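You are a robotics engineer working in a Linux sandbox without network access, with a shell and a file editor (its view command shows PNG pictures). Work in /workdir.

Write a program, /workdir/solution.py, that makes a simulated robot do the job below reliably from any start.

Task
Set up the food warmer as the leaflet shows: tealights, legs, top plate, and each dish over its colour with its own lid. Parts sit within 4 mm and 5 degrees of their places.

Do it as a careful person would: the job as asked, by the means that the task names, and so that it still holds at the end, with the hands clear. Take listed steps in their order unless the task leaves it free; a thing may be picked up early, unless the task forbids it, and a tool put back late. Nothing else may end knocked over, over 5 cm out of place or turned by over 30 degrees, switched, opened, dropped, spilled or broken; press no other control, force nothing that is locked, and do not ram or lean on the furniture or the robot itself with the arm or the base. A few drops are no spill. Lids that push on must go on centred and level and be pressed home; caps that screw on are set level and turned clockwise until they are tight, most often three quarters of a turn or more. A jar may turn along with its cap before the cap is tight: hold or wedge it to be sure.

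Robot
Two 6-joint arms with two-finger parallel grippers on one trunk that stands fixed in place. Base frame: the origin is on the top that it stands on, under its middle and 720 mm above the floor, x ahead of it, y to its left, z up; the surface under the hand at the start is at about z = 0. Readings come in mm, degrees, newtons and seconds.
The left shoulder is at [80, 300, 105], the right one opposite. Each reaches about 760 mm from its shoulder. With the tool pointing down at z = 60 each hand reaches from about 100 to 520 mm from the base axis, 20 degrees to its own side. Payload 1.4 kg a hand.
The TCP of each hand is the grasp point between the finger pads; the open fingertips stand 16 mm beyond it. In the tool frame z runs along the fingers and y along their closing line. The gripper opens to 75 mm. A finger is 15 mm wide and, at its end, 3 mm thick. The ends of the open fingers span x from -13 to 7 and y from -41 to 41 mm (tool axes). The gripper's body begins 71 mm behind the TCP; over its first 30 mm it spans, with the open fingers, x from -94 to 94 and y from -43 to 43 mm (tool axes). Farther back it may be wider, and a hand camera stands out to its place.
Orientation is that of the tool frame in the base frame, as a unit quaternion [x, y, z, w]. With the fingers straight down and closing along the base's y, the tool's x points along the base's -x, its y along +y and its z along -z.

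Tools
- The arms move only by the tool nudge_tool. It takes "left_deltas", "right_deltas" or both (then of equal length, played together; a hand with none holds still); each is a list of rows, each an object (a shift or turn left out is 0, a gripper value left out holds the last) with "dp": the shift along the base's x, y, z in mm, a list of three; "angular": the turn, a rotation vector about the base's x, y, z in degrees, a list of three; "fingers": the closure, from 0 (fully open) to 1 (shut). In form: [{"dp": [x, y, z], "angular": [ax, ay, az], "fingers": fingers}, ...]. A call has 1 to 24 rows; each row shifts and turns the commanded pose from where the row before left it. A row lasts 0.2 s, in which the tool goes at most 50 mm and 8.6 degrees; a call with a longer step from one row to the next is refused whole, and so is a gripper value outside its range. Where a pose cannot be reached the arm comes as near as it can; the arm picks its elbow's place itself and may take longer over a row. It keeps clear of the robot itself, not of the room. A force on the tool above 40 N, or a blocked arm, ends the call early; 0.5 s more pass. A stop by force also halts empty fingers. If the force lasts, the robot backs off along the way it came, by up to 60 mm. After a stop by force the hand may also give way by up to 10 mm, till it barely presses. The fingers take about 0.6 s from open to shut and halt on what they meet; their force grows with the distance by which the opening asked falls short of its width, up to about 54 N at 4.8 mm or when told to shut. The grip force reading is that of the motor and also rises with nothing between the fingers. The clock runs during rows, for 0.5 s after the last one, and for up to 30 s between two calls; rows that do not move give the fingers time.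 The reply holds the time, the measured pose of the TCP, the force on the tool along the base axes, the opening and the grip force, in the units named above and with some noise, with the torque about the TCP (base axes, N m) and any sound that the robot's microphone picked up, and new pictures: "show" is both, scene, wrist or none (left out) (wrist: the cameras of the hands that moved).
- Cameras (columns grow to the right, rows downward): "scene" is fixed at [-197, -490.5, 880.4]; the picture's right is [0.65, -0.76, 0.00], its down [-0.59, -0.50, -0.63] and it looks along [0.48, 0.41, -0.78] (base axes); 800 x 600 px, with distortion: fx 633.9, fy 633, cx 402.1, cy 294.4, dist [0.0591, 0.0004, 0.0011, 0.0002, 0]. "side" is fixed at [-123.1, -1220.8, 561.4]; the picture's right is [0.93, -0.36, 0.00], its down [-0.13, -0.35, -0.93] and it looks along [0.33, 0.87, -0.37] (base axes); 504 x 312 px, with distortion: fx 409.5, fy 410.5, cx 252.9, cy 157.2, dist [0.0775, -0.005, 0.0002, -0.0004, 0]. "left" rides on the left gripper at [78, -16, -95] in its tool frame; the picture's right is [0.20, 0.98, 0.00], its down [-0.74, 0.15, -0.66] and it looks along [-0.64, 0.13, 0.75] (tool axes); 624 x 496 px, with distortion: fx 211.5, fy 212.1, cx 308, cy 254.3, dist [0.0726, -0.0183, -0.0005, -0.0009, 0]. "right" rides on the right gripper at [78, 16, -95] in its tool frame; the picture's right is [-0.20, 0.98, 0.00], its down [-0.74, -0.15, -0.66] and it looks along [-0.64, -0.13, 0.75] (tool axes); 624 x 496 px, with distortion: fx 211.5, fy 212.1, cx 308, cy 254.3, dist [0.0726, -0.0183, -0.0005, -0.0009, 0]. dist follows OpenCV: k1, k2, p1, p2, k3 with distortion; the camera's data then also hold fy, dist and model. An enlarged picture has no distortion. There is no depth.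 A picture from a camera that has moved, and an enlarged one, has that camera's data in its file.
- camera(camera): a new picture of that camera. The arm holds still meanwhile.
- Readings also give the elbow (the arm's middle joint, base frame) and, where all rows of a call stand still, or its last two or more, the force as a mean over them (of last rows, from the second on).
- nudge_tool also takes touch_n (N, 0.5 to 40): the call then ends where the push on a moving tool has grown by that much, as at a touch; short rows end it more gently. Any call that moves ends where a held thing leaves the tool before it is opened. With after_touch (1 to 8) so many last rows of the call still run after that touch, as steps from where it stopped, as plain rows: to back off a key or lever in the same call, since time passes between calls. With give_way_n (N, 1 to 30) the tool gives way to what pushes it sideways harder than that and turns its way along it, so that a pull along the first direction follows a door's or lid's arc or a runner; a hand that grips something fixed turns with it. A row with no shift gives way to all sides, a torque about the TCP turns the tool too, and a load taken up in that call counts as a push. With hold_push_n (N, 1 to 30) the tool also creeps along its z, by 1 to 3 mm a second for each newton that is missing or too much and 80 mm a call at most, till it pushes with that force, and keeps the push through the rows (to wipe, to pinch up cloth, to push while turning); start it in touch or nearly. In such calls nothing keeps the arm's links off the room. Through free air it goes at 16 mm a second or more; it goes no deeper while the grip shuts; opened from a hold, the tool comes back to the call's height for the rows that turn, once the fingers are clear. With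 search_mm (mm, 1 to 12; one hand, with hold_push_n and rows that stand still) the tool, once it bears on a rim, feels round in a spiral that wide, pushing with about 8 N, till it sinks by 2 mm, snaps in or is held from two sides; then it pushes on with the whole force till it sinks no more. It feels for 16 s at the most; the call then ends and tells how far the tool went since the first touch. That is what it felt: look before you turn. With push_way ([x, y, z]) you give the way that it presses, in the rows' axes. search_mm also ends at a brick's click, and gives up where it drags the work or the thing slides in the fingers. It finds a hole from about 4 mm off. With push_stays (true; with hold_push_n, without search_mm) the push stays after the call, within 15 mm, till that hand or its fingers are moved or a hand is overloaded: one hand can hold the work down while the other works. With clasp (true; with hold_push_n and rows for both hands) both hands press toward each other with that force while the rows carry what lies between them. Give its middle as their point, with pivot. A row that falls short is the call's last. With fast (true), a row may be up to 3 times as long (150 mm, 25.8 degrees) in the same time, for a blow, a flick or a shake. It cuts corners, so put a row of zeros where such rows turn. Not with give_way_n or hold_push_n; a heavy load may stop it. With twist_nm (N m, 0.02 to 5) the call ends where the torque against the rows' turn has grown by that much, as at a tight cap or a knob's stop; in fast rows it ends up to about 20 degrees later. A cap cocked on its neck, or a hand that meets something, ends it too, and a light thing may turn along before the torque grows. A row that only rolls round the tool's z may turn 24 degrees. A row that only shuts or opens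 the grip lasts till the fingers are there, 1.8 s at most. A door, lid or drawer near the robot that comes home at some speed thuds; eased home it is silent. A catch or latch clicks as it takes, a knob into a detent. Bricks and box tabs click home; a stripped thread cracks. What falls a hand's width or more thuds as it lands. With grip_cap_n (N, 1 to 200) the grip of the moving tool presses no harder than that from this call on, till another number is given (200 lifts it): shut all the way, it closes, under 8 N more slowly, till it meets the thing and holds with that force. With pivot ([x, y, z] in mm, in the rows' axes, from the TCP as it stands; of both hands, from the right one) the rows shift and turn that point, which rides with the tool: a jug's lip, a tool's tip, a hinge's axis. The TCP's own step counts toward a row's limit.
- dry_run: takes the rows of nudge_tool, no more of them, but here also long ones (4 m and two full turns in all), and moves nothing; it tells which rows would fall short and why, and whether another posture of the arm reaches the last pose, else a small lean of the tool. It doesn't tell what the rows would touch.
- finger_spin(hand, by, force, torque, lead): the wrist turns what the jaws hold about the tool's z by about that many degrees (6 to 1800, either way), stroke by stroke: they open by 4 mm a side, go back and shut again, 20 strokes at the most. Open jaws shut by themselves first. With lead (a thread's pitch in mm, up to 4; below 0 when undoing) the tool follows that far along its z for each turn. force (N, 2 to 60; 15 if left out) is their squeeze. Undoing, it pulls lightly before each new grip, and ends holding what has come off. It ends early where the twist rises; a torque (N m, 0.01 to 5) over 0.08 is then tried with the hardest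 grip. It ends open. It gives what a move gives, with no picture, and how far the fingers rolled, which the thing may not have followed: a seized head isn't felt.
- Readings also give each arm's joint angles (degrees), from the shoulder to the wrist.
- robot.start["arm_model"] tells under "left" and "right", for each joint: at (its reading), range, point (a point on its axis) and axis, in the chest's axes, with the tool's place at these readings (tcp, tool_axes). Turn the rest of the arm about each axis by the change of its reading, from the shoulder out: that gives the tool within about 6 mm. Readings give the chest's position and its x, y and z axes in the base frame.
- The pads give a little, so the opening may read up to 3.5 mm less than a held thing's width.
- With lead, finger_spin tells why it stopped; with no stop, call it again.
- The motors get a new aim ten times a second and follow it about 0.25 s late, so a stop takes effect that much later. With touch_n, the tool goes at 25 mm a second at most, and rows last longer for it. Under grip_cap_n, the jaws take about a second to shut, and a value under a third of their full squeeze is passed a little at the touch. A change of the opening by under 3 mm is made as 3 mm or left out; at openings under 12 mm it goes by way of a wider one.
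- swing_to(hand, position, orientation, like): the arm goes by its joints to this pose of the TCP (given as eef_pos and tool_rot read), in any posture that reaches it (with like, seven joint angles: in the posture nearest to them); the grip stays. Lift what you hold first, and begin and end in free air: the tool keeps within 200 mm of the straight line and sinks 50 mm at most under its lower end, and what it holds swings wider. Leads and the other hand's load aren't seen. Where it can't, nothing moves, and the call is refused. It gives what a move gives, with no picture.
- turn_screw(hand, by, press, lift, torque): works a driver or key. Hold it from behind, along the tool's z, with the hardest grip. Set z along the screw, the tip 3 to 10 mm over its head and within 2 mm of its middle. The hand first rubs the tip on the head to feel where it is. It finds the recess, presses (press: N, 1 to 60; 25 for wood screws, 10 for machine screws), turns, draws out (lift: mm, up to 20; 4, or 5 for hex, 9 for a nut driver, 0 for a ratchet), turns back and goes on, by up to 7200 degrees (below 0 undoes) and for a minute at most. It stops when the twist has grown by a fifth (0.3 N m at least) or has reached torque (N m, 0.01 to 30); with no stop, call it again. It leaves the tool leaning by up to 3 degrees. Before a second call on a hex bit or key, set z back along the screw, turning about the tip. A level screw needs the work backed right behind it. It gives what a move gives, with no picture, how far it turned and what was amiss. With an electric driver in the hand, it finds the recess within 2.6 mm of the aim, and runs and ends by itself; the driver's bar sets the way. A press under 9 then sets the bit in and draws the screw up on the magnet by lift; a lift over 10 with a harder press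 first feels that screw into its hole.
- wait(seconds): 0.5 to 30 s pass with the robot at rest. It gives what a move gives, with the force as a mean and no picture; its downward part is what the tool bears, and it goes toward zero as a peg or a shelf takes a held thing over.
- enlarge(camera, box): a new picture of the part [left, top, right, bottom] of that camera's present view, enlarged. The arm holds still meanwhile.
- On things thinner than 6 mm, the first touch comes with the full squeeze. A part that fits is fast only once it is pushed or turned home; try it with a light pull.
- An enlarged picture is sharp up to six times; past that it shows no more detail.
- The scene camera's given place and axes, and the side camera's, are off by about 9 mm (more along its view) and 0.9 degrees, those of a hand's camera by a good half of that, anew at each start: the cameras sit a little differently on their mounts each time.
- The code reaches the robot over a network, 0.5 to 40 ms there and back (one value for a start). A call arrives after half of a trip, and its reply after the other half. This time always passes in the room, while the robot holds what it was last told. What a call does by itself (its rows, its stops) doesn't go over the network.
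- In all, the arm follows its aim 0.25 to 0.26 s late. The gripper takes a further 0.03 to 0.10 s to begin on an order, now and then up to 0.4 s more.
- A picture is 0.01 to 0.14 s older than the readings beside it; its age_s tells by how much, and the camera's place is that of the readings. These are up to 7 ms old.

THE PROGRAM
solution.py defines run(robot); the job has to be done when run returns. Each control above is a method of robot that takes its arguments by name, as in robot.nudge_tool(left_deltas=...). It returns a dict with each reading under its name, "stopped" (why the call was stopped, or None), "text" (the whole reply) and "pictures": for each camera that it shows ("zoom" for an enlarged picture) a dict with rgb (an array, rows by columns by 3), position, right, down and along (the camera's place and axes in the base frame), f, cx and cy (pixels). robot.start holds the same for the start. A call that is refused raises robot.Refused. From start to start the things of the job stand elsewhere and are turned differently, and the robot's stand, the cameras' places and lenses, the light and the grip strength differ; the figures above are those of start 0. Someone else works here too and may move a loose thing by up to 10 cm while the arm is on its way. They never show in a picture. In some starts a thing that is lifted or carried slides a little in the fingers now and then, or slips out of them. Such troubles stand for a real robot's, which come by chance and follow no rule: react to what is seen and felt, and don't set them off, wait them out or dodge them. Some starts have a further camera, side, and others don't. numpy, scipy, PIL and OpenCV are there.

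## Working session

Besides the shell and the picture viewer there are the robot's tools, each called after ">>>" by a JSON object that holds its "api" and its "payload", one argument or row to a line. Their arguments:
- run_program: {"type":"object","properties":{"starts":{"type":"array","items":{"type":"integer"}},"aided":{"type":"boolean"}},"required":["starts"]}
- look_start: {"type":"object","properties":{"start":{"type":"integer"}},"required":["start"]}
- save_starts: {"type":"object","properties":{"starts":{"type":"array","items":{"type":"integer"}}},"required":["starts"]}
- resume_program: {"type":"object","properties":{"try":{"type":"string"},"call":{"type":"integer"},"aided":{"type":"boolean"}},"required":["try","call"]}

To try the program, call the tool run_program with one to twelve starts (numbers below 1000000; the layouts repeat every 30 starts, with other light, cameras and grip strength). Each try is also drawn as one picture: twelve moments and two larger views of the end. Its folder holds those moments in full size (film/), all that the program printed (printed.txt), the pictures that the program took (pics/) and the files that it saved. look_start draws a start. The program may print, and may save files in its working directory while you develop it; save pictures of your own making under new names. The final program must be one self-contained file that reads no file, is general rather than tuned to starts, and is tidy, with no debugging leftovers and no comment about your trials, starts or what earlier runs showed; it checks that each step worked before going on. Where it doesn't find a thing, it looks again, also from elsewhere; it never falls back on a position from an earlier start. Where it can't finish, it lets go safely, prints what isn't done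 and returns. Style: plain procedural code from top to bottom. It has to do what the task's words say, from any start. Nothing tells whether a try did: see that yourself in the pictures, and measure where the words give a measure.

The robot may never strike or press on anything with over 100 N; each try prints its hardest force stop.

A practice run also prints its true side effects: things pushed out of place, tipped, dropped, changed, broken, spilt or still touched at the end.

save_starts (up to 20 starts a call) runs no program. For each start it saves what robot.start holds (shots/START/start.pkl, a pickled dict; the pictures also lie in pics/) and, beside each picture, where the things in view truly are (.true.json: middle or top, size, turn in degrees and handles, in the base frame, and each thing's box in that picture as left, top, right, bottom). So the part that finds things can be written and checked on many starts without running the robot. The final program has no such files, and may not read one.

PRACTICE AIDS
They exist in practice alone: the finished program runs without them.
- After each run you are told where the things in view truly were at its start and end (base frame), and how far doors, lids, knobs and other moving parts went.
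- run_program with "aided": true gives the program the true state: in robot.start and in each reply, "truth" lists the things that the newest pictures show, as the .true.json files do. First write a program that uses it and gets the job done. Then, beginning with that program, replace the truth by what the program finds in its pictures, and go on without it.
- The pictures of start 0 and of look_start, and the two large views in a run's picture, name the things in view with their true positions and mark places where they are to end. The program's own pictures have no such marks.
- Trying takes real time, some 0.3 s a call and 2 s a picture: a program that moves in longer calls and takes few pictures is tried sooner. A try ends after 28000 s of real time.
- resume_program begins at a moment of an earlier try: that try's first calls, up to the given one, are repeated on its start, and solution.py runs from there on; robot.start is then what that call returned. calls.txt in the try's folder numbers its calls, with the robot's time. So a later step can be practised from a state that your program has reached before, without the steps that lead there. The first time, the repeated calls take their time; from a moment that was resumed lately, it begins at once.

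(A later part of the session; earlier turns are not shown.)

```bash
cd /workdir && cat > par.sh <<'E'
#!/bin/bash
# par.sh script args : runs over two halves of the recorded runs
export OMP_NUM_THREADS=1 OPENBLAS_NUM_THREADS=1
A=${A:-"016_start1 016_start4 016_start5 016_start6 014_start0 015_start2"}; B=${B:-"016_start7 016_start8 016_start10 016_start11 016_start13 015_start3"}
set -f; python3 "$@" $A > tmp/a.txt 2>&1 & python3 "$@" $B > tmp/b.txt 2>&1; wait; cat tmp/a.txt tmp/b.txt
E
chmod +x par.sh; ./par.sh lk.py all held | cut -c1-150
```

```text
016_start1 35 tealight 2 [-0.5  0.9 -1.6  0.3] False 
016_start1 340 plate [-0.  -1.   4.1  0. ] True 
016_start1 344 plate [-1.3  0.1  4.9  0.2] True 
016_start1 348 plate [-1.1  1.   5.7 -0.8] True 
016_start1 364 plate [-1.3  0.3  4.7  0.4] True 
016_start1 678 green dish [-0.1 -3.9 -0.7  0.4] True 
016_start1 682 green dish [-2.1  2.3  4.7 -1.9] True 
016_start1 685 green dish [-1.3  3.2  5.1 -1.6] True 
016_start1 695 green dish [-0.5  3.9  3.1 -1.1] True 
016_start5 36 tealight 3 [-1.1  1.5 -0.7  0.5] False 
016_start5 293 plate [ 1.  -0.   5.3 -0.1] True 
016_start5 297 plate [-1.  -0.3  4.8  0.1] True 
016_start5 301 plate [-1.4  0.6  5.   0.3] True 
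016_start5 475 green dish [ 0.5  6.3  0.4 -0.3] True 
016_start6 335 plate [ 0.7 -0.8  4.9 -0.2] True 
016_start6 339 plate [-1.5  0.1  6.6 -0.5] True 
016_start6 344 plate [-1.1  0.   5.8  0.2] True 
016_start6 356 plate [-1.1  0.1  5.   0.6] True 
016_start6 368 plate [-0.5 -0.1  4.1  0.4] True 
016_start6 445 yellow dish [ 0.5 -1.7  3.8 -0.6] True 
014_start0 131 tealight 3 [-1.1  2.5  3.9  0.1] True 
014_start0 192 tealight 2 [0.7 0.4 0.2 3.8] True 
014_start0 340 plate [-0.2 -1.5  4.9  0.2] True 
014_start0 344 plate [-1.   0.6  3.5  0.3] True 
015_start2 361 plate [-0.4 -0.9  4.1  0.1] True 
015_start2 365 plate [-1.3  0.7  5.5 -0.1] True 
232 mean [0.2 0.2 0.6 0.2] sd [0.77, 0.93, 1.56, 0.83] 39s
016_start11 326 plate [ 0.7 -0.6  4.4 -0.3] True 
016_start11 330 plate [-1.4  0.6  5.9 -0.4] True 
016_start11 334 plate [-0.7  0.9  6.   0.1] True 
016_start11 338 plate [-0.9  0.6  4.6  0.3] True the leg 1 isn't where it was
016_start11 342 plate [-0.8  0.3  6.   0.3] True the leg 1 isn't where it was
016_start11 346 plate [-0.6  0.5  5.9  0. ] True the leg 1 isn't where it was
016_start11 350 plate [-1.3 -0.1  5.4  0.3] True the leg 1 isn't where it was
016_start11 354 plate [-1.1  0.1  5.  -0.7] True the leg 1 isn't where it was
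016_start11 358 plate [-0.7 -0.1  6.2 -0.7] True the leg 1 isn't where it was
016_start11 362 plate [-1.2  0.2  5.6 -0.8] True the leg 1 isn't where it was
016_start13 38 tealight 3 [ 0.5 -0.4 -0.4  0.4] False 
016_start13 294 plate [ 0.3 -1.1  4.9 -0.1] True 
016_start13 298 plate [-1.5  0.5  5.4  1. ] True 
016_start13 302 plate [-1.3  0.5  4.6  0.5] True 
015_start3 285 plate [ 0.4 -0.6  4.  -0.1] True 
015_start3 289 plate [-0.9  0.2  5.6  0.7] True 
015_start3 293 plate [-1.5 -0.2  6.4  0.1] True 
015_start3 304 plate [-1.2  0.2  4.1  0.6] True 
015_start3 317 plate [-1.2 -0.   4.3  0.4] True 
175 mean [0.3 0.  0.5 0.3] sd [0.74, 0.67, 1.75, 0.7] 32s
```

```bash
cd /workdir && ls && wc -l src/*.py && cat build.sh
```

```text
ba.pkl
build.sh
collect_body.py
core.py
crops.py
dv.py
fake.py
geo.py
jl.py
kin.py
lg.sh
lk.py
mounts.pkl
par.sh
pics
plot.py
runs
shots
sid.py
solution.py
src
src_v1
start0
sv.py
sv2.py
t1.py
t10.py
t11.py
t12.py
t13.py
t2.py
t3.py
t4.py
t5.py
t6.py
t7.py
t8.py
t9.py
tmp
vis.py
  249 src/1_models.py
  326 src/2_vision.py
  138 src/3_arms.py
  265 src/4_motion.py
  167 src/5_look.py
  298 src/6_job.py
  119 src/dev.py
 1562 total
#!/bin/bash
cd /workdir; cat src/[0-9]_*.py > solution.py; cp solution.py core.py
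if [ "$1" = dev ]; then cat src/dev.py >> solution.py; fi
```

```bash
cd /workdir && cat src/1_models.py src/2_vision.py
```

```text
"""Sets up the food warmer: tealights, legs, top plate, dishes, lids.

The outlines of the known parts are fitted to the hand cameras' pictures. That tells where the parts are and
where the hands truly are, and the difference from the motors' readings is learnt on the way. Lengths are in mm,
angles in degrees, and a pose is a 4 x 4 matrix in the base frame.
"""
from itertools import product

import cv2
import numpy as np
from numpy.linalg import inv, norm
from scipy.linalg import block_diag
from scipy.spatial import Delaunay
from scipy.spatial.transform import Rotation

SIDES = ("left", "right")
COLOURS = ("red", "yellow", "green")


# ---------------------------------------------------------------------------------------------------- poses

def pose(position=(0, 0, 0), rotation=np.eye(3)):
    T = np.zeros(np.broadcast_shapes(np.shape(position)[:-1], np.shape(rotation)[:-2]) + (4, 4))
    T[..., :3, :3], T[..., :3, 3], T[..., 3, 3] = rotation, position, 1
    return T


def turn(degrees):
    degrees = np.asarray(degrees, float)
    return Rotation.from_rotvec(degrees.reshape(-1, 3), degrees=True).as_matrix().reshape(degrees.shape + (3,))


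def upright(x, y, z, yaw=0.0):
    return pose((x, y, z), turn((0, 0, yaw)))


def yaw_of(T):
    return np.degrees(np.arctan2(T[1, 0], T[0, 0]))


def levelled(T):
    return upright(*T[:3, 3], yaw_of(T))


def tilt_of(T):
    return np.degrees(np.arccos(np.clip(T[2, 2], -1, 1)))


def apply(T, points):
    if T.ndim > 2:
        return np.asarray(points, float) @ T[..., :3, :3].swapaxes(-1, -2) + T[..., None, :3, 3]
    return np.asarray(points, float) @ T[:3, :3].T + T[:3, 3]


def shifted(T, step):
    """T moved by step[:3] and turned about its own origin by step[3:], both in base axes."""
    step = np.asarray(step, float)
    return pose(T[..., :3, 3] + step[..., :3], turn(step[..., 3:]) @ T[..., :3, :3])


def raised(T, height):
    return pose(np.multiply.outer(height, (0, 0, 1))) @ T


def spun(angles):
    return pose(rotation=turn(np.multiply.outer(angles, (0, 0, 1))))


def gap(goal, T):
    """The step that takes T to goal."""
    rotation = Rotation.from_matrix(goal[:3, :3] @ T[:3, :3].T)
    return np.r_[goal[:3, 3] - T[:3, 3], rotation.as_rotvec(degrees=True)]


# ---------------------------------------------------------------------------------------------------- meshes

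# For each paint its usual colour, and how far its brightness and its two colour balances stray from that.
PAINTS = {
    "table": ((160, 146, 136), (0.25, 0.08, 0.10)), "wood": ((155, 119, 77), (0.22, 0.07, 0.11)),
    "black": ((47, 41, 37), (0.28, 0.12, 0.16)), "steel": ((127, 111, 92), (0.20, 0.07, 0.09)),
    "walnut": ((78, 46, 25), (0.22, 0.14, 0.22)), "brass": ((125, 84, 22), (0.25, 0.14, 0.35)),
    "wax": ((190, 170, 143), (0.17, 0.07, 0.11)), "glaze": ((132, 119, 102), (0.30, 0.10, 0.16)),
    "red": ((145, 47, 36), (0.28, 0.42, 0.20)), "yellow": ((180, 130, 30), (0.25, 0.12, 0.45)),
    "green": ((56, 95, 45), (0.28, 0.28, 0.25)), "finger": ((52, 47, 44), (0.28, 0.12, 0.16)),
    "foil": ((110, 88, 62), (1, 1, 1)), "unknown": ((128, 128, 128), (1, 1, 1)),
}
PAINT_ID = {name: i for i, name in enumerate(PAINTS)}
UNSURE = [PAINT_ID["foil"], PAINT_ID["unknown"]]
GLOSSY = [PAINT_ID["black"], PAINT_ID["walnut"], PAINT_ID["steel"]]


def circle(radius, z, centre=(0, 0), n=36):
    angles = np.arange(n) * 2 * np.pi / n
    radius *= 1 + (np.pi / n) ** 2 / 3
    return np.c_[centre[0] + radius * np.cos(angles), centre[1] + radius * np.sin(angles), np.full(n, z)]


def rectangle(x0, x1, y0, y1, z):
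    return np.array([(x0, y0, z), (x1, y0, z), (x1, y1, z), (x0, y1, z)], float)


def loft(rings, paints):
    """A skin over anticlockwise rings of points, listed from the bottom up, as points, faces and their paints."""
    n = len(rings[0])
    faces, face_paints = [], []
    for level in range(len(rings) - 1):
        for i in range(n):
            a, b = level * n + i, level * n + (i + 1) % n
            faces += [(a, b, b + n), (a, b + n, a + n)]
            face_paints += [PAINT_ID[paints if isinstance(paints, str) else paints[level]]] * 2
    return np.vstack(rings), np.array(faces), np.array(face_paints)


def lathe(profile, paints, centre=(0, 0), n=36):
    return loft([circle(radius, z, centre, n) for radius, z in profile], paints)


def solid(rings, paint):
    bottom, top = (np.tile(rings[i].mean(axis=0), (len(rings[i]), 1)) for i in (0, -1))
    return loft([bottom] + rings + [top], paint)


def box(x0, x1, y0, y1, z0, z1, paint):
    return solid([rectangle(x0, x1, y0, y1, z) for z in (z0, z1)], paint)


def sheet(border, holes, paint):
    """A flat piece with round holes."""
    points = np.vstack([border] + holes)
    faces = Delaunay(points[:, :2]).simplices
    ring_of = np.concatenate([np.full(len(ring), i) for i, ring in enumerate([border] + holes)])[faces]
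    faces = faces[(ring_of.min(axis=1) == 0) | (ring_of.min(axis=1) != ring_of.max(axis=1))]
    return points, faces, np.full(len(faces), PAINT_ID[paint])


def mesh(*pieces):
    """Joins pieces into one shape that knows its edges and the faces beside each."""
    offsets = np.cumsum([0] + [len(piece[0]) for piece in pieces])
    points, merged = np.unique(np.vstack([piece[0] for piece in pieces]).round(4) + 0.0, axis=0, return_inverse=True)
    faces = merged.ravel()[np.vstack([piece[1] + offset for piece, offset in zip(pieces, offsets)])]
    normals = np.cross(points[faces[:, 1]] - points[faces[:, 0]], points[faces[:, 2]] - points[faces[:, 0]])
    real = norm(normals, axis=1) > 1e-6
    beside = {}
    for i, face in enumerate(faces[real]):
        for k in range(3):
            beside.setdefault(tuple(sorted((face[k], face[k - 1]))), []).append(i)
    middle = (points.min(axis=0) + points.max(axis=0)) / 2
    return {"points": points, "faces": faces[real], "normals": normals[real],
            "paints": np.concatenate([piece[2] for piece in pieces])[real],
            "edges": np.array(list(beside)), "beside": np.array([(pair[0], pair[-1]) for pair in beside.values()]),
            "middle": middle, "radius": norm(points - middle, axis=1).max()}


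# ---------------------------------------------------------------------------------------------------- the kit
# A part's own frame has its origin under its middle. Board, base and plate are long along y, a leg along x.

BOARD_TOP = 8.0
BOARD_HALF = (165, 460)
BASE_TOP = 14.0
BAYS = (98, 0, -98)
SLOTS = (158, -158)
MARK_X = -50
LEG_HEIGHT = 75.0
PLATE_THICKNESS = 4.0
PLATE_RAILS = 12.0
HANDLES = (172, -172)
HANDLE_HEIGHT = 35.0
DISH_UNDER_RIM = 34.0
DISH_HEIGHT = 38.0
LID_SKIRT = 8.0
LEAFLET_LEAN = 24.0


def shape_of(kind, colour=None):
    """The mesh of a part. For the base, colour lists the marks of its bays."""
    if kind == "board":
        return mesh(box(-164.7, 164.7, -459.6, 459.6, -BOARD_TOP, 0, "wood"))
    if kind == "base":
        marks = [sheet(rectangle(MARK_X - 5, MARK_X + 5, y - 25, y + 25, BASE_TOP + 0.3), [], paint)
                 for y, paint in zip(BAYS, colour or ())]
        slots = [box(-50, 50, y - 11.5, y + 11.5, BASE_TOP, 26, "black") for y in SLOTS]
        return mesh(box(-59.5, 59.5, -179.6, 179.6, 0, BASE_TOP, "black"), *marks, *slots)
    if kind == "plate":
        top = PLATE_THICKNESS + 0.2
        holes = [circle(39, top, (0, y)) for y in BAYS]
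        holes += [circle(4.4, top, (x, y), 8) for x in (-36, 36) for y in SLOTS]
        handles = [box(x0, x1, y - 4.5, y + 4.5, z0, z1, "unknown") for y in HANDLES
                   for x0, x1, z0, z1 in ((-33, 33, 30, 40), (-33, -24, 4, 29), (24, 33, 4, 29))]
        return mesh(sheet(rectangle(-56, 56, -180, 180, top), holes, "steel"), *handles)
    if kind == "dish":
        profile = [(0, 0), (32.5, 0), (37.5, 34), (45.9, 34), (45.9, 38), (34.8, 38.3), (30, 3), (0, 3)]
        return mesh(lathe(profile, ["foil", "foil", colour, colour, colour, "glaze", "glaze"]))
    if kind == "lid":
        profile = [(0, 0), (32, 0), (33, 8), (41.8, 8), (41.8, 10.4), (24, 16), (5, 19), (5, 30), (10.5, 32.5),
                   (10.5, 39.5), (7, 42), (0, 42)]
        return mesh(lathe(profile, [colour] * 6 + ["foil"] + ["black"] * 4, n=32))
    if kind == "tealight":
        return mesh(lathe([(0, 0), (19, 0), (18.5, 16.5), (0, 16.5)], ["foil", "foil", "wax"], n=24))
    pins = [lathe([(3.3, LEG_HEIGHT), (3.3, 87.5), (1.5, 89.6), (0, 89.6)], "brass", (x, 0), 8) for x in (-36, 36)]
    return mesh(box(-45, 45, -7, 7, 0, LEG_HEIGHT + 0.2, "walnut"), *pins)


# The room that a part takes, as upright blocks: x, y, half length, half width, rounding, bottom, top.
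# The first block of the board, the base and the plate is a floor that the fingertips may come down to.
BLOCKS = {
    "board": [(0, 0, 2000, 2000, 0, -60, PLATE_RAILS)],
    "base": [(0, 0, 60, 180, 0, 0, BASE_TOP)] + [(0, y, 50, 12, 0, 0, 26) for y in SLOTS],
    "plate": [(0, 0, 56, 180, 0, 0, PLATE_THICKNESS)] + [(0, y, 33, 5, 0, 0, 40) for y in HANDLES],
    "dish": [(0, 0, 0, 0, 46, 0, DISH_HEIGHT)],
    "lid": [(0, 0, 0, 0, 42, 0, 17), (0, 0, 0, 0, 11, 0, 42)],
    "tealight": [(0, 0, 0, 0, 19, 0, 20)],
    "leg": [(0, 0, 45, 7, 0, 0, LEG_HEIGHT), (0, 0, 40, 6, 0, 0, 90)],
}
FLOORS = ("board", "base", "plate")
ROUND = ("dish", "lid", "tealight")

# Where a part's own paint should (weight > 0) and shouldn't show: weight, height, a rectangle (x, y, half length,
# half width) and the band of distances from that rectangle's border.
TEMPLATES = {
    "board": [(1, 0, (0, 0, *BOARD_HALF), (-30, 0)), (-2.5, 0, (0, 0, *BOARD_HALF), (8, 90))],
    "base": [(1, 14, (0, 0, 60, 180), (-60, -3)), (-1, 14, (0, 0, 60, 180), (6, 22))],
    "plate": [(1, 4, (0, 0, 56, 180), (-15, -2)), (-0.55, 4, (0, 0, 56, 180), (3, 15))]
             + [(-0.15, 4, (0, y, 0, 0), (0, 35)) for y in BAYS],
    "dish": [(1, 38, (0, 0, 0, 0), (36, 45)), (-0.7, 38, (0, 0, 0, 0), (0, 31)), (-0.3, 38, (0, 0, 0, 0), (50, 58))],
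    "lid": [(1, 12, (0, 0, 0, 0), (20, 40)), (-1, 12, (0, 0, 0, 0), (46, 54))],
    "tealight": [(1, 16, (0, 0, 0, 0), (0, 16)), (-1, 16, (0, 0, 0, 0), (22, 28))],
    "leg": [(1 / 3, z, (0, 0, 42, 4), (-5, 1)) for z in (20, 45, 72)] + [(-0.4, 95, (0, 0, 25, 4), (-5, 1))]
           + [(-0.3, 72, (x, 0, 0, 0), (0, 5)) for x in (-55, 55)],
}
OWN_PAINT = {"board": "wood", "base": "black", "plate": "steel", "tealight": "wax", "leg": "walnut"}

# A finger's cross sections in the tool frame: z, from x, to x, and from y, to y beyond its pad.
FINGER = [(-58, -45, 5.5, 3.6, 27.3), (-45, -42, 5.7, 2.8, 21.8), (-25, -40, 6, 1.6, 12.9),
          (-6, -24, 5, 0.1, 6.8), (10, -11.8, 6, 0, 3.7), (16, -5.2, 5.7, 0, 2.5)]
FINGERTIP = 16.0
FULL_OPENING = 75.0


def gripper_shape(opening):
    fingers = [solid([rectangle(x0, x1, *sorted((way * (opening / 2 + y0), way * (opening / 2 + y1))), z)
                      for z, x0, x1, y0, y1 in FINGER], "finger") for way in (1, -1)]
    return mesh(*fingers, box(-100, 12, -68, 68, -150, -54, "unknown"))


def distance_to_rectangle(x, y, half_x, half_y):
    x, y = np.abs(x) - half_x, np.abs(y) - half_y
    return np.hypot(np.maximum(x, 0), np.maximum(y, 0)) + np.minimum(np.maximum(x, y), 0)


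# ---------------------------------------------------------------------------------------------------- pictures

def tones(rgb):
    """Brightness and two colour balances, on a scale on which exposure and colour cast only add a constant."""
    logs = np.log(np.asarray(rgb, np.float32) + 12)
    return logs @ np.array([[0.2, 1.2, 0.0], [0.2, -1.2, 1.2], [0.2, 0.0, -1.2]], np.float32)


TONES = tones([colour for colour, _ in PAINTS.values()])
SPREADS = np.array([spread for _, spread in PAINTS.values()])
SHADOW = 0.3


def camera_of(picture):
    axes = np.array([picture["right"], picture["down"], picture["along"]]).T
    return pose(picture["position"], Rotation.from_matrix(axes).as_matrix())


def lens_of(picture):
    K = np.array([[picture["f"], 0, picture["cx"]], [0, picture.get("fy", picture["f"]), picture["cy"]], [0, 0, 1]])
    return K, np.array(picture.get("dist", np.zeros(5)), float)


def project(lens, points):
    """Pixels of points in the camera's frame; those far outside the view become -1000."""
    K, (k1, k2, p1, p2, _) = lens
    z = np.maximum(points[..., 2], 1e-3)
    x, y = points[..., 0] / z, points[..., 1] / z
    rr = x * x + y * y
    radial = 1 + k1 * rr + k2 * rr * rr
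    u = K[0, 0] * (x * radial + 2 * p1 * x * y + p2 * (rr + 2 * x * x)) + K[0, 2]
    v = K[1, 1] * (y * radial + p1 * (rr + 2 * y * y) + 2 * p2 * x * y) + K[1, 2]
    return np.where((rr < 3.2)[..., None], np.stack([u, v], axis=-1), -1000.0)


def rays_of(lens, pixels):
    flat = cv2.undistortPoints(np.asarray(pixels, float).reshape(-1, 1, 2), *lens).reshape(-1, 2)
    return np.c_[flat, np.ones(len(flat))]


def sample(image, pixels):
    pixels = pixels.astype(np.float32)
    return cv2.remap(image, pixels[..., 0], pixels[..., 1], cv2.INTER_LINEAR)


def likeness(view, paint):
    """How much each pixel looks like that paint, from 0 to 1."""
    off = (view["tones"] - view["cast"] - TONES[PAINT_ID[paint]]) / SPREADS[PAINT_ID[paint]]
    return (1 / (1 + (np.sum(off * off, axis=-1) / 3) ** 3)).astype(np.float32)


def colour_cast(views):
    """What a camera adds to all tones, judged by the board's wood, the commonest colour of its sort."""
    off = np.vstack([view["tones"][:240:4, ::4].reshape(-1, 3) for view in views]) - TONES[PAINT_ID["wood"]]
    middle = np.zeros(3)
    for width in (2.0, 1.5, 1.0, 1.0, 1.0):
        middle = np.median(off[norm((off - middle) / (0.3, 0.1, 0.14), axis=1) < width], axis=0)
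    return middle


def trace(scene, rays):
    """For each ray the depth, the index in the scene and the paint of the first face that it meets."""
    depth = np.full(len(rays), 1e5)
    owner = np.full(len(rays), -1)
    paint = np.full(len(rays), PAINT_ID["table"])
    unit = rays / norm(rays, axis=1, keepdims=True)
    for index, (shape, T) in enumerate(scene):
        near = np.flatnonzero(norm(np.cross(unit, apply(T, shape["middle"])), axis=1) < shape["radius"])
        corners = apply(T, shape["points"])[shape["faces"]]
        front = np.flatnonzero(np.linalg.det(corners) < -1e-3)
        if len(near) and len(front):
            weights = rays[near].astype(np.float32) @ inv(corners[front]).astype(np.float32).transpose(2, 1, 0)
            closeness = np.where(weights.min(axis=0) >= -1e-9, weights.sum(axis=0), 0)
            reach = 1 / np.maximum(closeness.max(axis=1), 1e-6)
            first = reach < depth[near]
            depth[near[first]], owner[near[first]] = reach[first], index
            paint[near[first]] = shape["paints"][front[closeness.argmax(axis=1)[first]]]
    return depth, owner, paint


def outline(shape, T, focal, spacing=6):
    """Points along the silhouette and the paint borders of a shape at T, their directions and their weights."""
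    sight, size = inv(T)[:3, 3] - shape["points"][shape["faces"]].mean(axis=1), norm(shape["normals"], axis=1)
    slant = np.sum(shape["normals"] * sight, axis=1) / size / norm(sight, axis=1)
    facing = slant > 0
    wall = np.abs(shape["normals"][:, 2]) < 0.1 * size
    mirroring = np.isin(shape["paints"], GLOSSY) & (size > 600) & (slant < np.where(wall, 0.5, 0.22))
    sure = facing & ~np.isin(shape["paints"], UNSURE) & ~mirroring
    a, b = shape["beside"].T
    border = (a == b) | (facing[a] != facing[b]) | (shape["paints"][a] != shape["paints"][b])
    ends = shape["points"][shape["edges"][border & (sure[a] | sure[b])]]
    start, along = ends[:, 0], ends[:, 1] - ends[:, 0]
    length = norm(along, axis=1)
    shares = length * focal / np.maximum(norm(apply(T, start + along / 2), axis=1), 60) / spacing
    counts = np.minimum(np.ceil(shares), 120).astype(int)
    edge = np.repeat(np.arange(len(ends)), counts)
    fraction = (np.arange(len(edge)) - np.repeat(np.cumsum(counts) - counts, counts) + 0.5) / counts[edge]
    return (start[edge] + along[edge] * fraction[:, None], along[edge] / length[edge, None],
            np.minimum(shares / counts, 1)[edge])


def expected_edges(view, scene, count):
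    """The edges of the scene's first so many shapes that should show, with the paints on their two sides."""
    height, width = view["rgb"].shape[:2]
    table = []
    for index, (shape, T) in enumerate(scene[:count]):
        local, direction, weight = outline(shape, T, view["lens"][0][0, 0])
        table.append(np.c_[np.full(len(local), index), weight, apply(T, local), apply(T, local + 0.2 * direction)])
    table = np.vstack(table)
    pixels = project(view["lens"], table[:, 2:5])
    tangents = project(view["lens"], table[:, 5:8]) - pixels
    inside = np.all((pixels > 6) & (pixels < (width - 7, height - 7)), axis=1) & (norm(tangents, axis=1) > 1e-6)
    if not inside.any():
        return None
    table, pixels, tangents = table[inside], pixels[inside], tangents[inside]
    index, depth = table[:, 0].astype(int), table[:, 4]
    normals = tangents[:, ::-1] * (1, -1) / norm(tangents, axis=1, keepdims=True)
    probes = pixels + np.array([-3.0, -0.6, 0.6, 3.0])[:, None, None] * normals
    reach, owner, paint = (a.reshape(4, -1) for a in trace(scene, rays_of(view["lens"], probes)))
    own = (owner[1:3] == index) & (np.abs(reach[1:3] - depth) < 4 + 0.03 * depth)
    clean = own.any(axis=0) & (reach[1:3].min(axis=0) > 0.97 * depth - 4)
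    clean &= (paint[0] == paint[1]) & (paint[2] == paint[3]) & ~(paint == PAINT_ID["unknown"]).any(axis=0)
    clean &= norm(TONES[paint[1]] - TONES[paint[2]], axis=1) > 0.15
    flip = ~own[0] | np.isin(paint[1], UNSURE)
    edges = {"index": index, "weight": table[:, 1], "points": table[:, 2:5], "pixels": pixels,
             "normals": np.where(flip[:, None], -normals, normals),
             "inner": np.where(flip, paint[2], paint[1]), "outer": np.where(flip, paint[1], paint[2])}
    return {key: value[clean] for key, value in edges.items()} if clean.any() else None


def match_edges(view, edges, reach):
    """How far along its normal (pixels, up to its reach) the picture shows each expected edge, and how clearly."""
    widest = np.ceil(reach.max()) + 3
    steps = np.arange(-widest, widest + 0.1, 0.5)
    normals = edges["normals"][:, None]
    line = edges["pixels"][:, None] + steps[:, None] * normals
    colours = sum(sample(view["rgb"], line + side * normals[..., ::-1] * (1, -1)) for side in (-1.2, 0, 1.2)) / 3
    tone = tones(colours) - view["cast"]
    change = tone[:, 8:] - tone[:, :-8]
    expected = TONES[edges["outer"]] - TONES[edges["inner"]]
    size = norm(expected, axis=1, keepdims=True)
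    along = np.einsum("nsc,nc->ns", change, expected / size)
    across = norm(change - along[..., None] * (expected / size)[:, None], axis=2)
    any_backdrop = (edges["inner"] == PAINT_ID["finger"])[:, None]
    contrast = np.where(any_backdrop, norm(change, axis=2) / 0.5, (along - 0.4 * across) / size)
    off_tone = tone[:, :-8] - TONES[edges["inner"]][:, None]
    off_tone[..., 0] -= np.clip(off_tone[..., 0], -SHADOW, 0)
    off_tone = norm(off_tone / SPREADS[edges["inner"]][:, None], axis=2)
    score = contrast / (1 + (off_tone / 3) ** 4)
    peak = (score[:, 1:-1] >= score[:, :-2]) & (score[:, 1:-1] >= score[:, 2:])
    peak &= np.abs(steps[5:-5]) <= reach[:, None] + 0.5
    nearness = np.exp(-0.5 * (steps[5:-5] / (reach[:, None] + 1)) ** 2)
    best = np.argmax(np.where(peak, np.minimum(score[:, 1:-1], 0.8) * nearness, -1), axis=1)
    rows = np.arange(len(best))
    window = colours[rows[:, None], best[:, None] + np.arange(11)]
    jump = window[:, -2:].mean(axis=1) - window[:, :2].mean(axis=1)
    slope = np.einsum("nsc,nc->ns", np.diff(window, axis=1), jump)
    slope = np.maximum(slope - 0.25 * slope.max(axis=1, keepdims=True), 0) + 1e-9
    offset = steps[best + 5] + slope @ (np.arange(10) - 4.5) * 0.5 / slope.sum(axis=1)
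    return offset, np.clip((score[rows, best + 1] - 0.15) / 0.3, 0, 1) * peak[rows, best]


def edge_rates(view, edges, camera, pivots):
    """Pixels that each edge moves along its normal for each mm and degree of a step about its pivot."""
    moves = [project(view["lens"], edges["points"] + 0.01 * axis) - edges["pixels"] for axis in np.eye(3)]
    rates = np.sum(np.array(moves) * edges["normals"], axis=2).T / 0.01 @ camera[:3, :3].T
    return np.c_[rates, np.radians(np.cross(apply(camera, edges["points"]) - pivots, rates))]


def fit(views, doubt, things, reaches):
    """Fits the hands' poses in the views and the things' poses to the pictures.

    doubt is the covariance of the views' poses, and each thing has its own. Returns the poses of the views and
    then the things, their covariance, and for each thing how much of its outline should show and which share of
    that does.
    """
    first = [view.get("expected", view["tool"]) for view in views] + [thing["T"] for thing in things]
    poses = [view["tool"] for view in views] + first[len(views):]
    prior = block_diag(doubt, *[thing["doubt"] for thing in things])
    prior_weight = information = inv(prior)
    shown, support = np.zeros(len(things)), np.zeros(len(things))
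    for widest in reaches:
        found = []
        for v, view in enumerate(views):
            camera = poses[v] @ view["mount"]
            scene = [(thing["shape"], inv(camera) @ T) for thing, T in zip(things, poses[len(views):])]
            edges = expected_edges(view, scene + view["in_front"], len(things))
            if edges is not None:
                rates = np.zeros((len(edges["index"]), len(poses), 6))
                column = len(views) + edges["index"]
                rates[:, v] = -edge_rates(view, edges, camera, poses[v][:3, 3])
                rates[np.arange(len(column)), column] = edge_rates(view, edges, camera, np.array(poses)[column, :3, 3])
                rates = rates.reshape(len(column), -1)
                reach = np.minimum(widest, 2 + 2.5 * np.sqrt(np.sum(rates @ prior * rates, axis=1)))
                found.append((rates, *match_edges(view, edges, reach), reach, edges["weight"], edges["index"]))
        if not found:
            break
        rates, offset, clarity, reach, weight, index = (np.concatenate(column) for column in zip(*found))
        pull = prior_weight @ np.concatenate([gap(a, b) for a, b in zip(first, poses)])
        step = np.zeros(len(prior))
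        for shrink in 0.9 * 0.75 ** np.arange(6):
            scale = np.maximum(reach * shrink, 0.9)
            trust = weight * clarity / (1 + ((offset - rates @ step) / scale) ** 2) ** 2 / np.minimum(scale, 2) ** 2
            information = prior_weight + rates.T @ (rates * trust[:, None])
            step = np.linalg.solve(information, pull + rates.T @ (trust * offset))
        poses = [shifted(T, part) for T, part in zip(poses, step.reshape(-1, 6))]
        matched = (clarity > 0.3) & (np.abs(offset - rates @ step) < 1.3)
        shown = np.bincount(index, weight, len(things))
        support = np.bincount(index, weight * matched, len(things)) / np.maximum(shown, 1e-6)
    return poses, inv(information), shown, support


# ---------------------------------------------------------------------------------------------------- finding things

CELL = 3.0
GROUND = np.stack(np.meshgrid(np.arange(0, 720, CELL), np.arange(-690, 690, CELL), indexing="ij"), axis=-1)

# How far a pose may be off: x, y, z in mm, then the turns about x, y, z in degrees.
FIXED = (0.01,) * 6
SETTLED = (0.3, 0.3, 0.05, 0.02, 0.02, 0.1)
NEAR = (1.5, 1.5, 0.05, 0.02, 0.02, 1)
ROUGH = (8, 8, 0.05, 0.02, 0.02, 5)
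ANYWHERE = (40, 40, 0.05, 0.02, 0.02, 10)
RELEASED = (1, 1, 0.7, 1.5, 1.5, 1.5)
ASKEW = (3, 3, 2.5, 3, 3, 3)
TUMBLED = (8, 8, 8, 10, 10, 10)
# The same for a thing between the fingers, about the grasp point and in the tool's axes.
GRIPPED = (1, 1, 0.7, 1.5, 1.5, 1.5)
SLID = (3, 1, 3, 2.5, 5, 3)
SWUNG = (7, 1.5, 7, 5, 15, 6)


def doubt_for(kind, slack):
    """A round thing's turn doesn't show, and a long thing is seldom far off in angle."""
    scale = (1, 1, 1, 1, 1, 0.001) if kind in ROUND else (1, 1, 1, 0.4, 1, 0.4) if kind in FLOORS else 1
    return np.diag(np.maximum(np.multiply(slack, scale), 0.01) ** 2)


def doubt_in_hand(tool, T, slack):
    """The doubt about the pose T of a thing that may have shifted and swung between the fingers."""
    rates = block_diag(tool[:3, :3], tool[:3, :3])
    rates[:3, 3:] = np.radians(np.cross(tool[:3, :3].T, T[:3, 3] - tool[:3, 3])).T
    return rates * np.square(slack) @ rates.T


def new_thing(name, kind, colour=None):
    return {"name": name, "kind": kind, "colour": colour, "shape": shape_of(kind, colour), "T": None,
            "seen": False, "placed": False}


def ground_map(views, likenesses, z):
    """The likeness that the views give to each cell of the level plane at z. The nearest ones count most."""
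    total, weights = np.full(GROUND.shape[:2], 0.007), np.full(GROUND.shape[:2], 0.05)
    for view, like in zip(views, likenesses):
        points = apply(inv(view["tool"] @ view["mount"]), np.dstack([GROUND, np.full(GROUND.shape[:2], z)]))
        pixels = project(view["lens"], points)
        weight = sample(view["free"], pixels) * (300 / np.maximum(norm(points, axis=-1), 150)) ** 4
        total += weight * sample(like, pixels)
        weights += weight
    return (total / weights).astype(np.float32)


def guesses(views, thing, floor):
    """Poses at which the pictures' colours speak for such a thing standing on a floor that high, best first."""
    kind, template = thing["kind"], TEMPLATES[thing["kind"]]
    likenesses = [likeness(view, OWN_PAINT.get(kind, thing["colour"])) for view in views]
    maps = {z: ground_map(views, likenesses, floor + z) for z in {entry[1] for entry in template}}
    yaws = [0] if kind in ROUND else range(-30, 31, 2) if kind == "board" else range(-90, 90, 5)
    half = int((thing["shape"]["radius"] + max(entry[3][1] for entry in template)) / CELL) + 2
    x, y = np.mgrid[-half:half + 1, -half:half + 1] * CELL
    scores = np.zeros((len(yaws),) + GROUND.shape[:2], np.float32)
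    for score, yaw in zip(scores, np.radians(yaws)):
        u, v = x * np.cos(yaw) + y * np.sin(yaw), y * np.cos(yaw) - x * np.sin(yaw)
        for weight, z, (mid_x, mid_y, half_x, half_y), (near, far) in template:
            distance = distance_to_rectangle(u - mid_x, v - mid_y, half_x, half_y)
            band = ((distance >= near) & (distance <= far)).astype(np.float32)
            score += weight / band.sum() * cv2.filter2D(maps[z], -1, band, borderType=cv2.BORDER_CONSTANT)
    best = scores.max(axis=0)
    peaks = np.argwhere((best == cv2.dilate(best, np.ones((9, 9)))) & (best > min(0.2, best.max() / 2)))
    peaks = sorted(map(tuple, peaks), key=lambda peak: -best[peak])
    return [upright(*GROUND[peak], floor, yaws[scores[(slice(None),) + peak].argmax()]) for peak in peaks]


def behind(view, things):
    """The view, with these things hiding whatever lies behind them."""
    to_camera = inv(view["tool"] @ view["mount"])
    return dict(view, in_front=view["in_front"] + [(thing["shape"], to_camera @ thing["T"]) for thing in things])


def refit(views, thing, others, T, doubt):
    """Fits one thing alone, from T on, with the cameras and the other things held still: its support and pose."""
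    steady = [dict(behind(view, others), expected=view["tool"]) for view in views]
    reaches = (24, 16) * int(doubt[2, 2] > 20) + (12, 8, 5, 3, 2)
    poses, _, shown, support = fit(steady, np.eye(6 * len(views)) * 0.002, [dict(thing, T=T, doubt=doubt)], reaches)
    return support[0] if shown[0] > 5 else 0, poses[-1]


def find(views, thing, others, floor):
    """Looks all over the views for the thing standing on a floor that high: its support and pose."""
    tries = [(0, None)]
    for T in guesses(views, thing, floor):
        taken = any(other["kind"] == thing["kind"] and other["colour"] == thing["colour"] and
                    norm(other["T"][:2, 3] - T[:2, 3]) < 28 for other in others)
        on_board = all(distance_to_rectangle(*apply(inv(other["T"]), T[:3, 3])[:2], *BOARD_HALF) < 100
                       for other in others if other["kind"] == "board")
        if on_board and not taken and len(tries) < 4 and tries[-1][0] < 0.7:
            tries.append(refit(views, thing, others, T, doubt_for(thing["kind"], ROUGH)))
    return max(tries, key=lambda entry: entry[0])


def read_marks(views, base):
    """Turns the base's frame so that its marks lie at -x, and notes their colours bay by bay."""
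    maps = {colour: ground_map(views, [likeness(view, colour) for view in views], base["T"][2, 3] + BASE_TOP)
            for colour in COLOURS}
    for T in (base["T"], base["T"] @ upright(0, 0, 0, 180)):
        marks = []
        for y in BAYS:
            points = apply(T, [(MARK_X + dx, y + dy, 0) for dx in (-2, 0, 2) for dy in range(-18, 19, 4)])
            cells = (points[None, :, :2] - GROUND[0, 0])[..., ::-1] / CELL
            marks += [colour for colour in COLOURS if sample(maps[colour], cells).mean() > 0.3]
        if sorted(marks) == sorted(COLOURS):
            base.update(T=T, colour=marks, shape=shape_of("base", marks))
            return True
    return False
```

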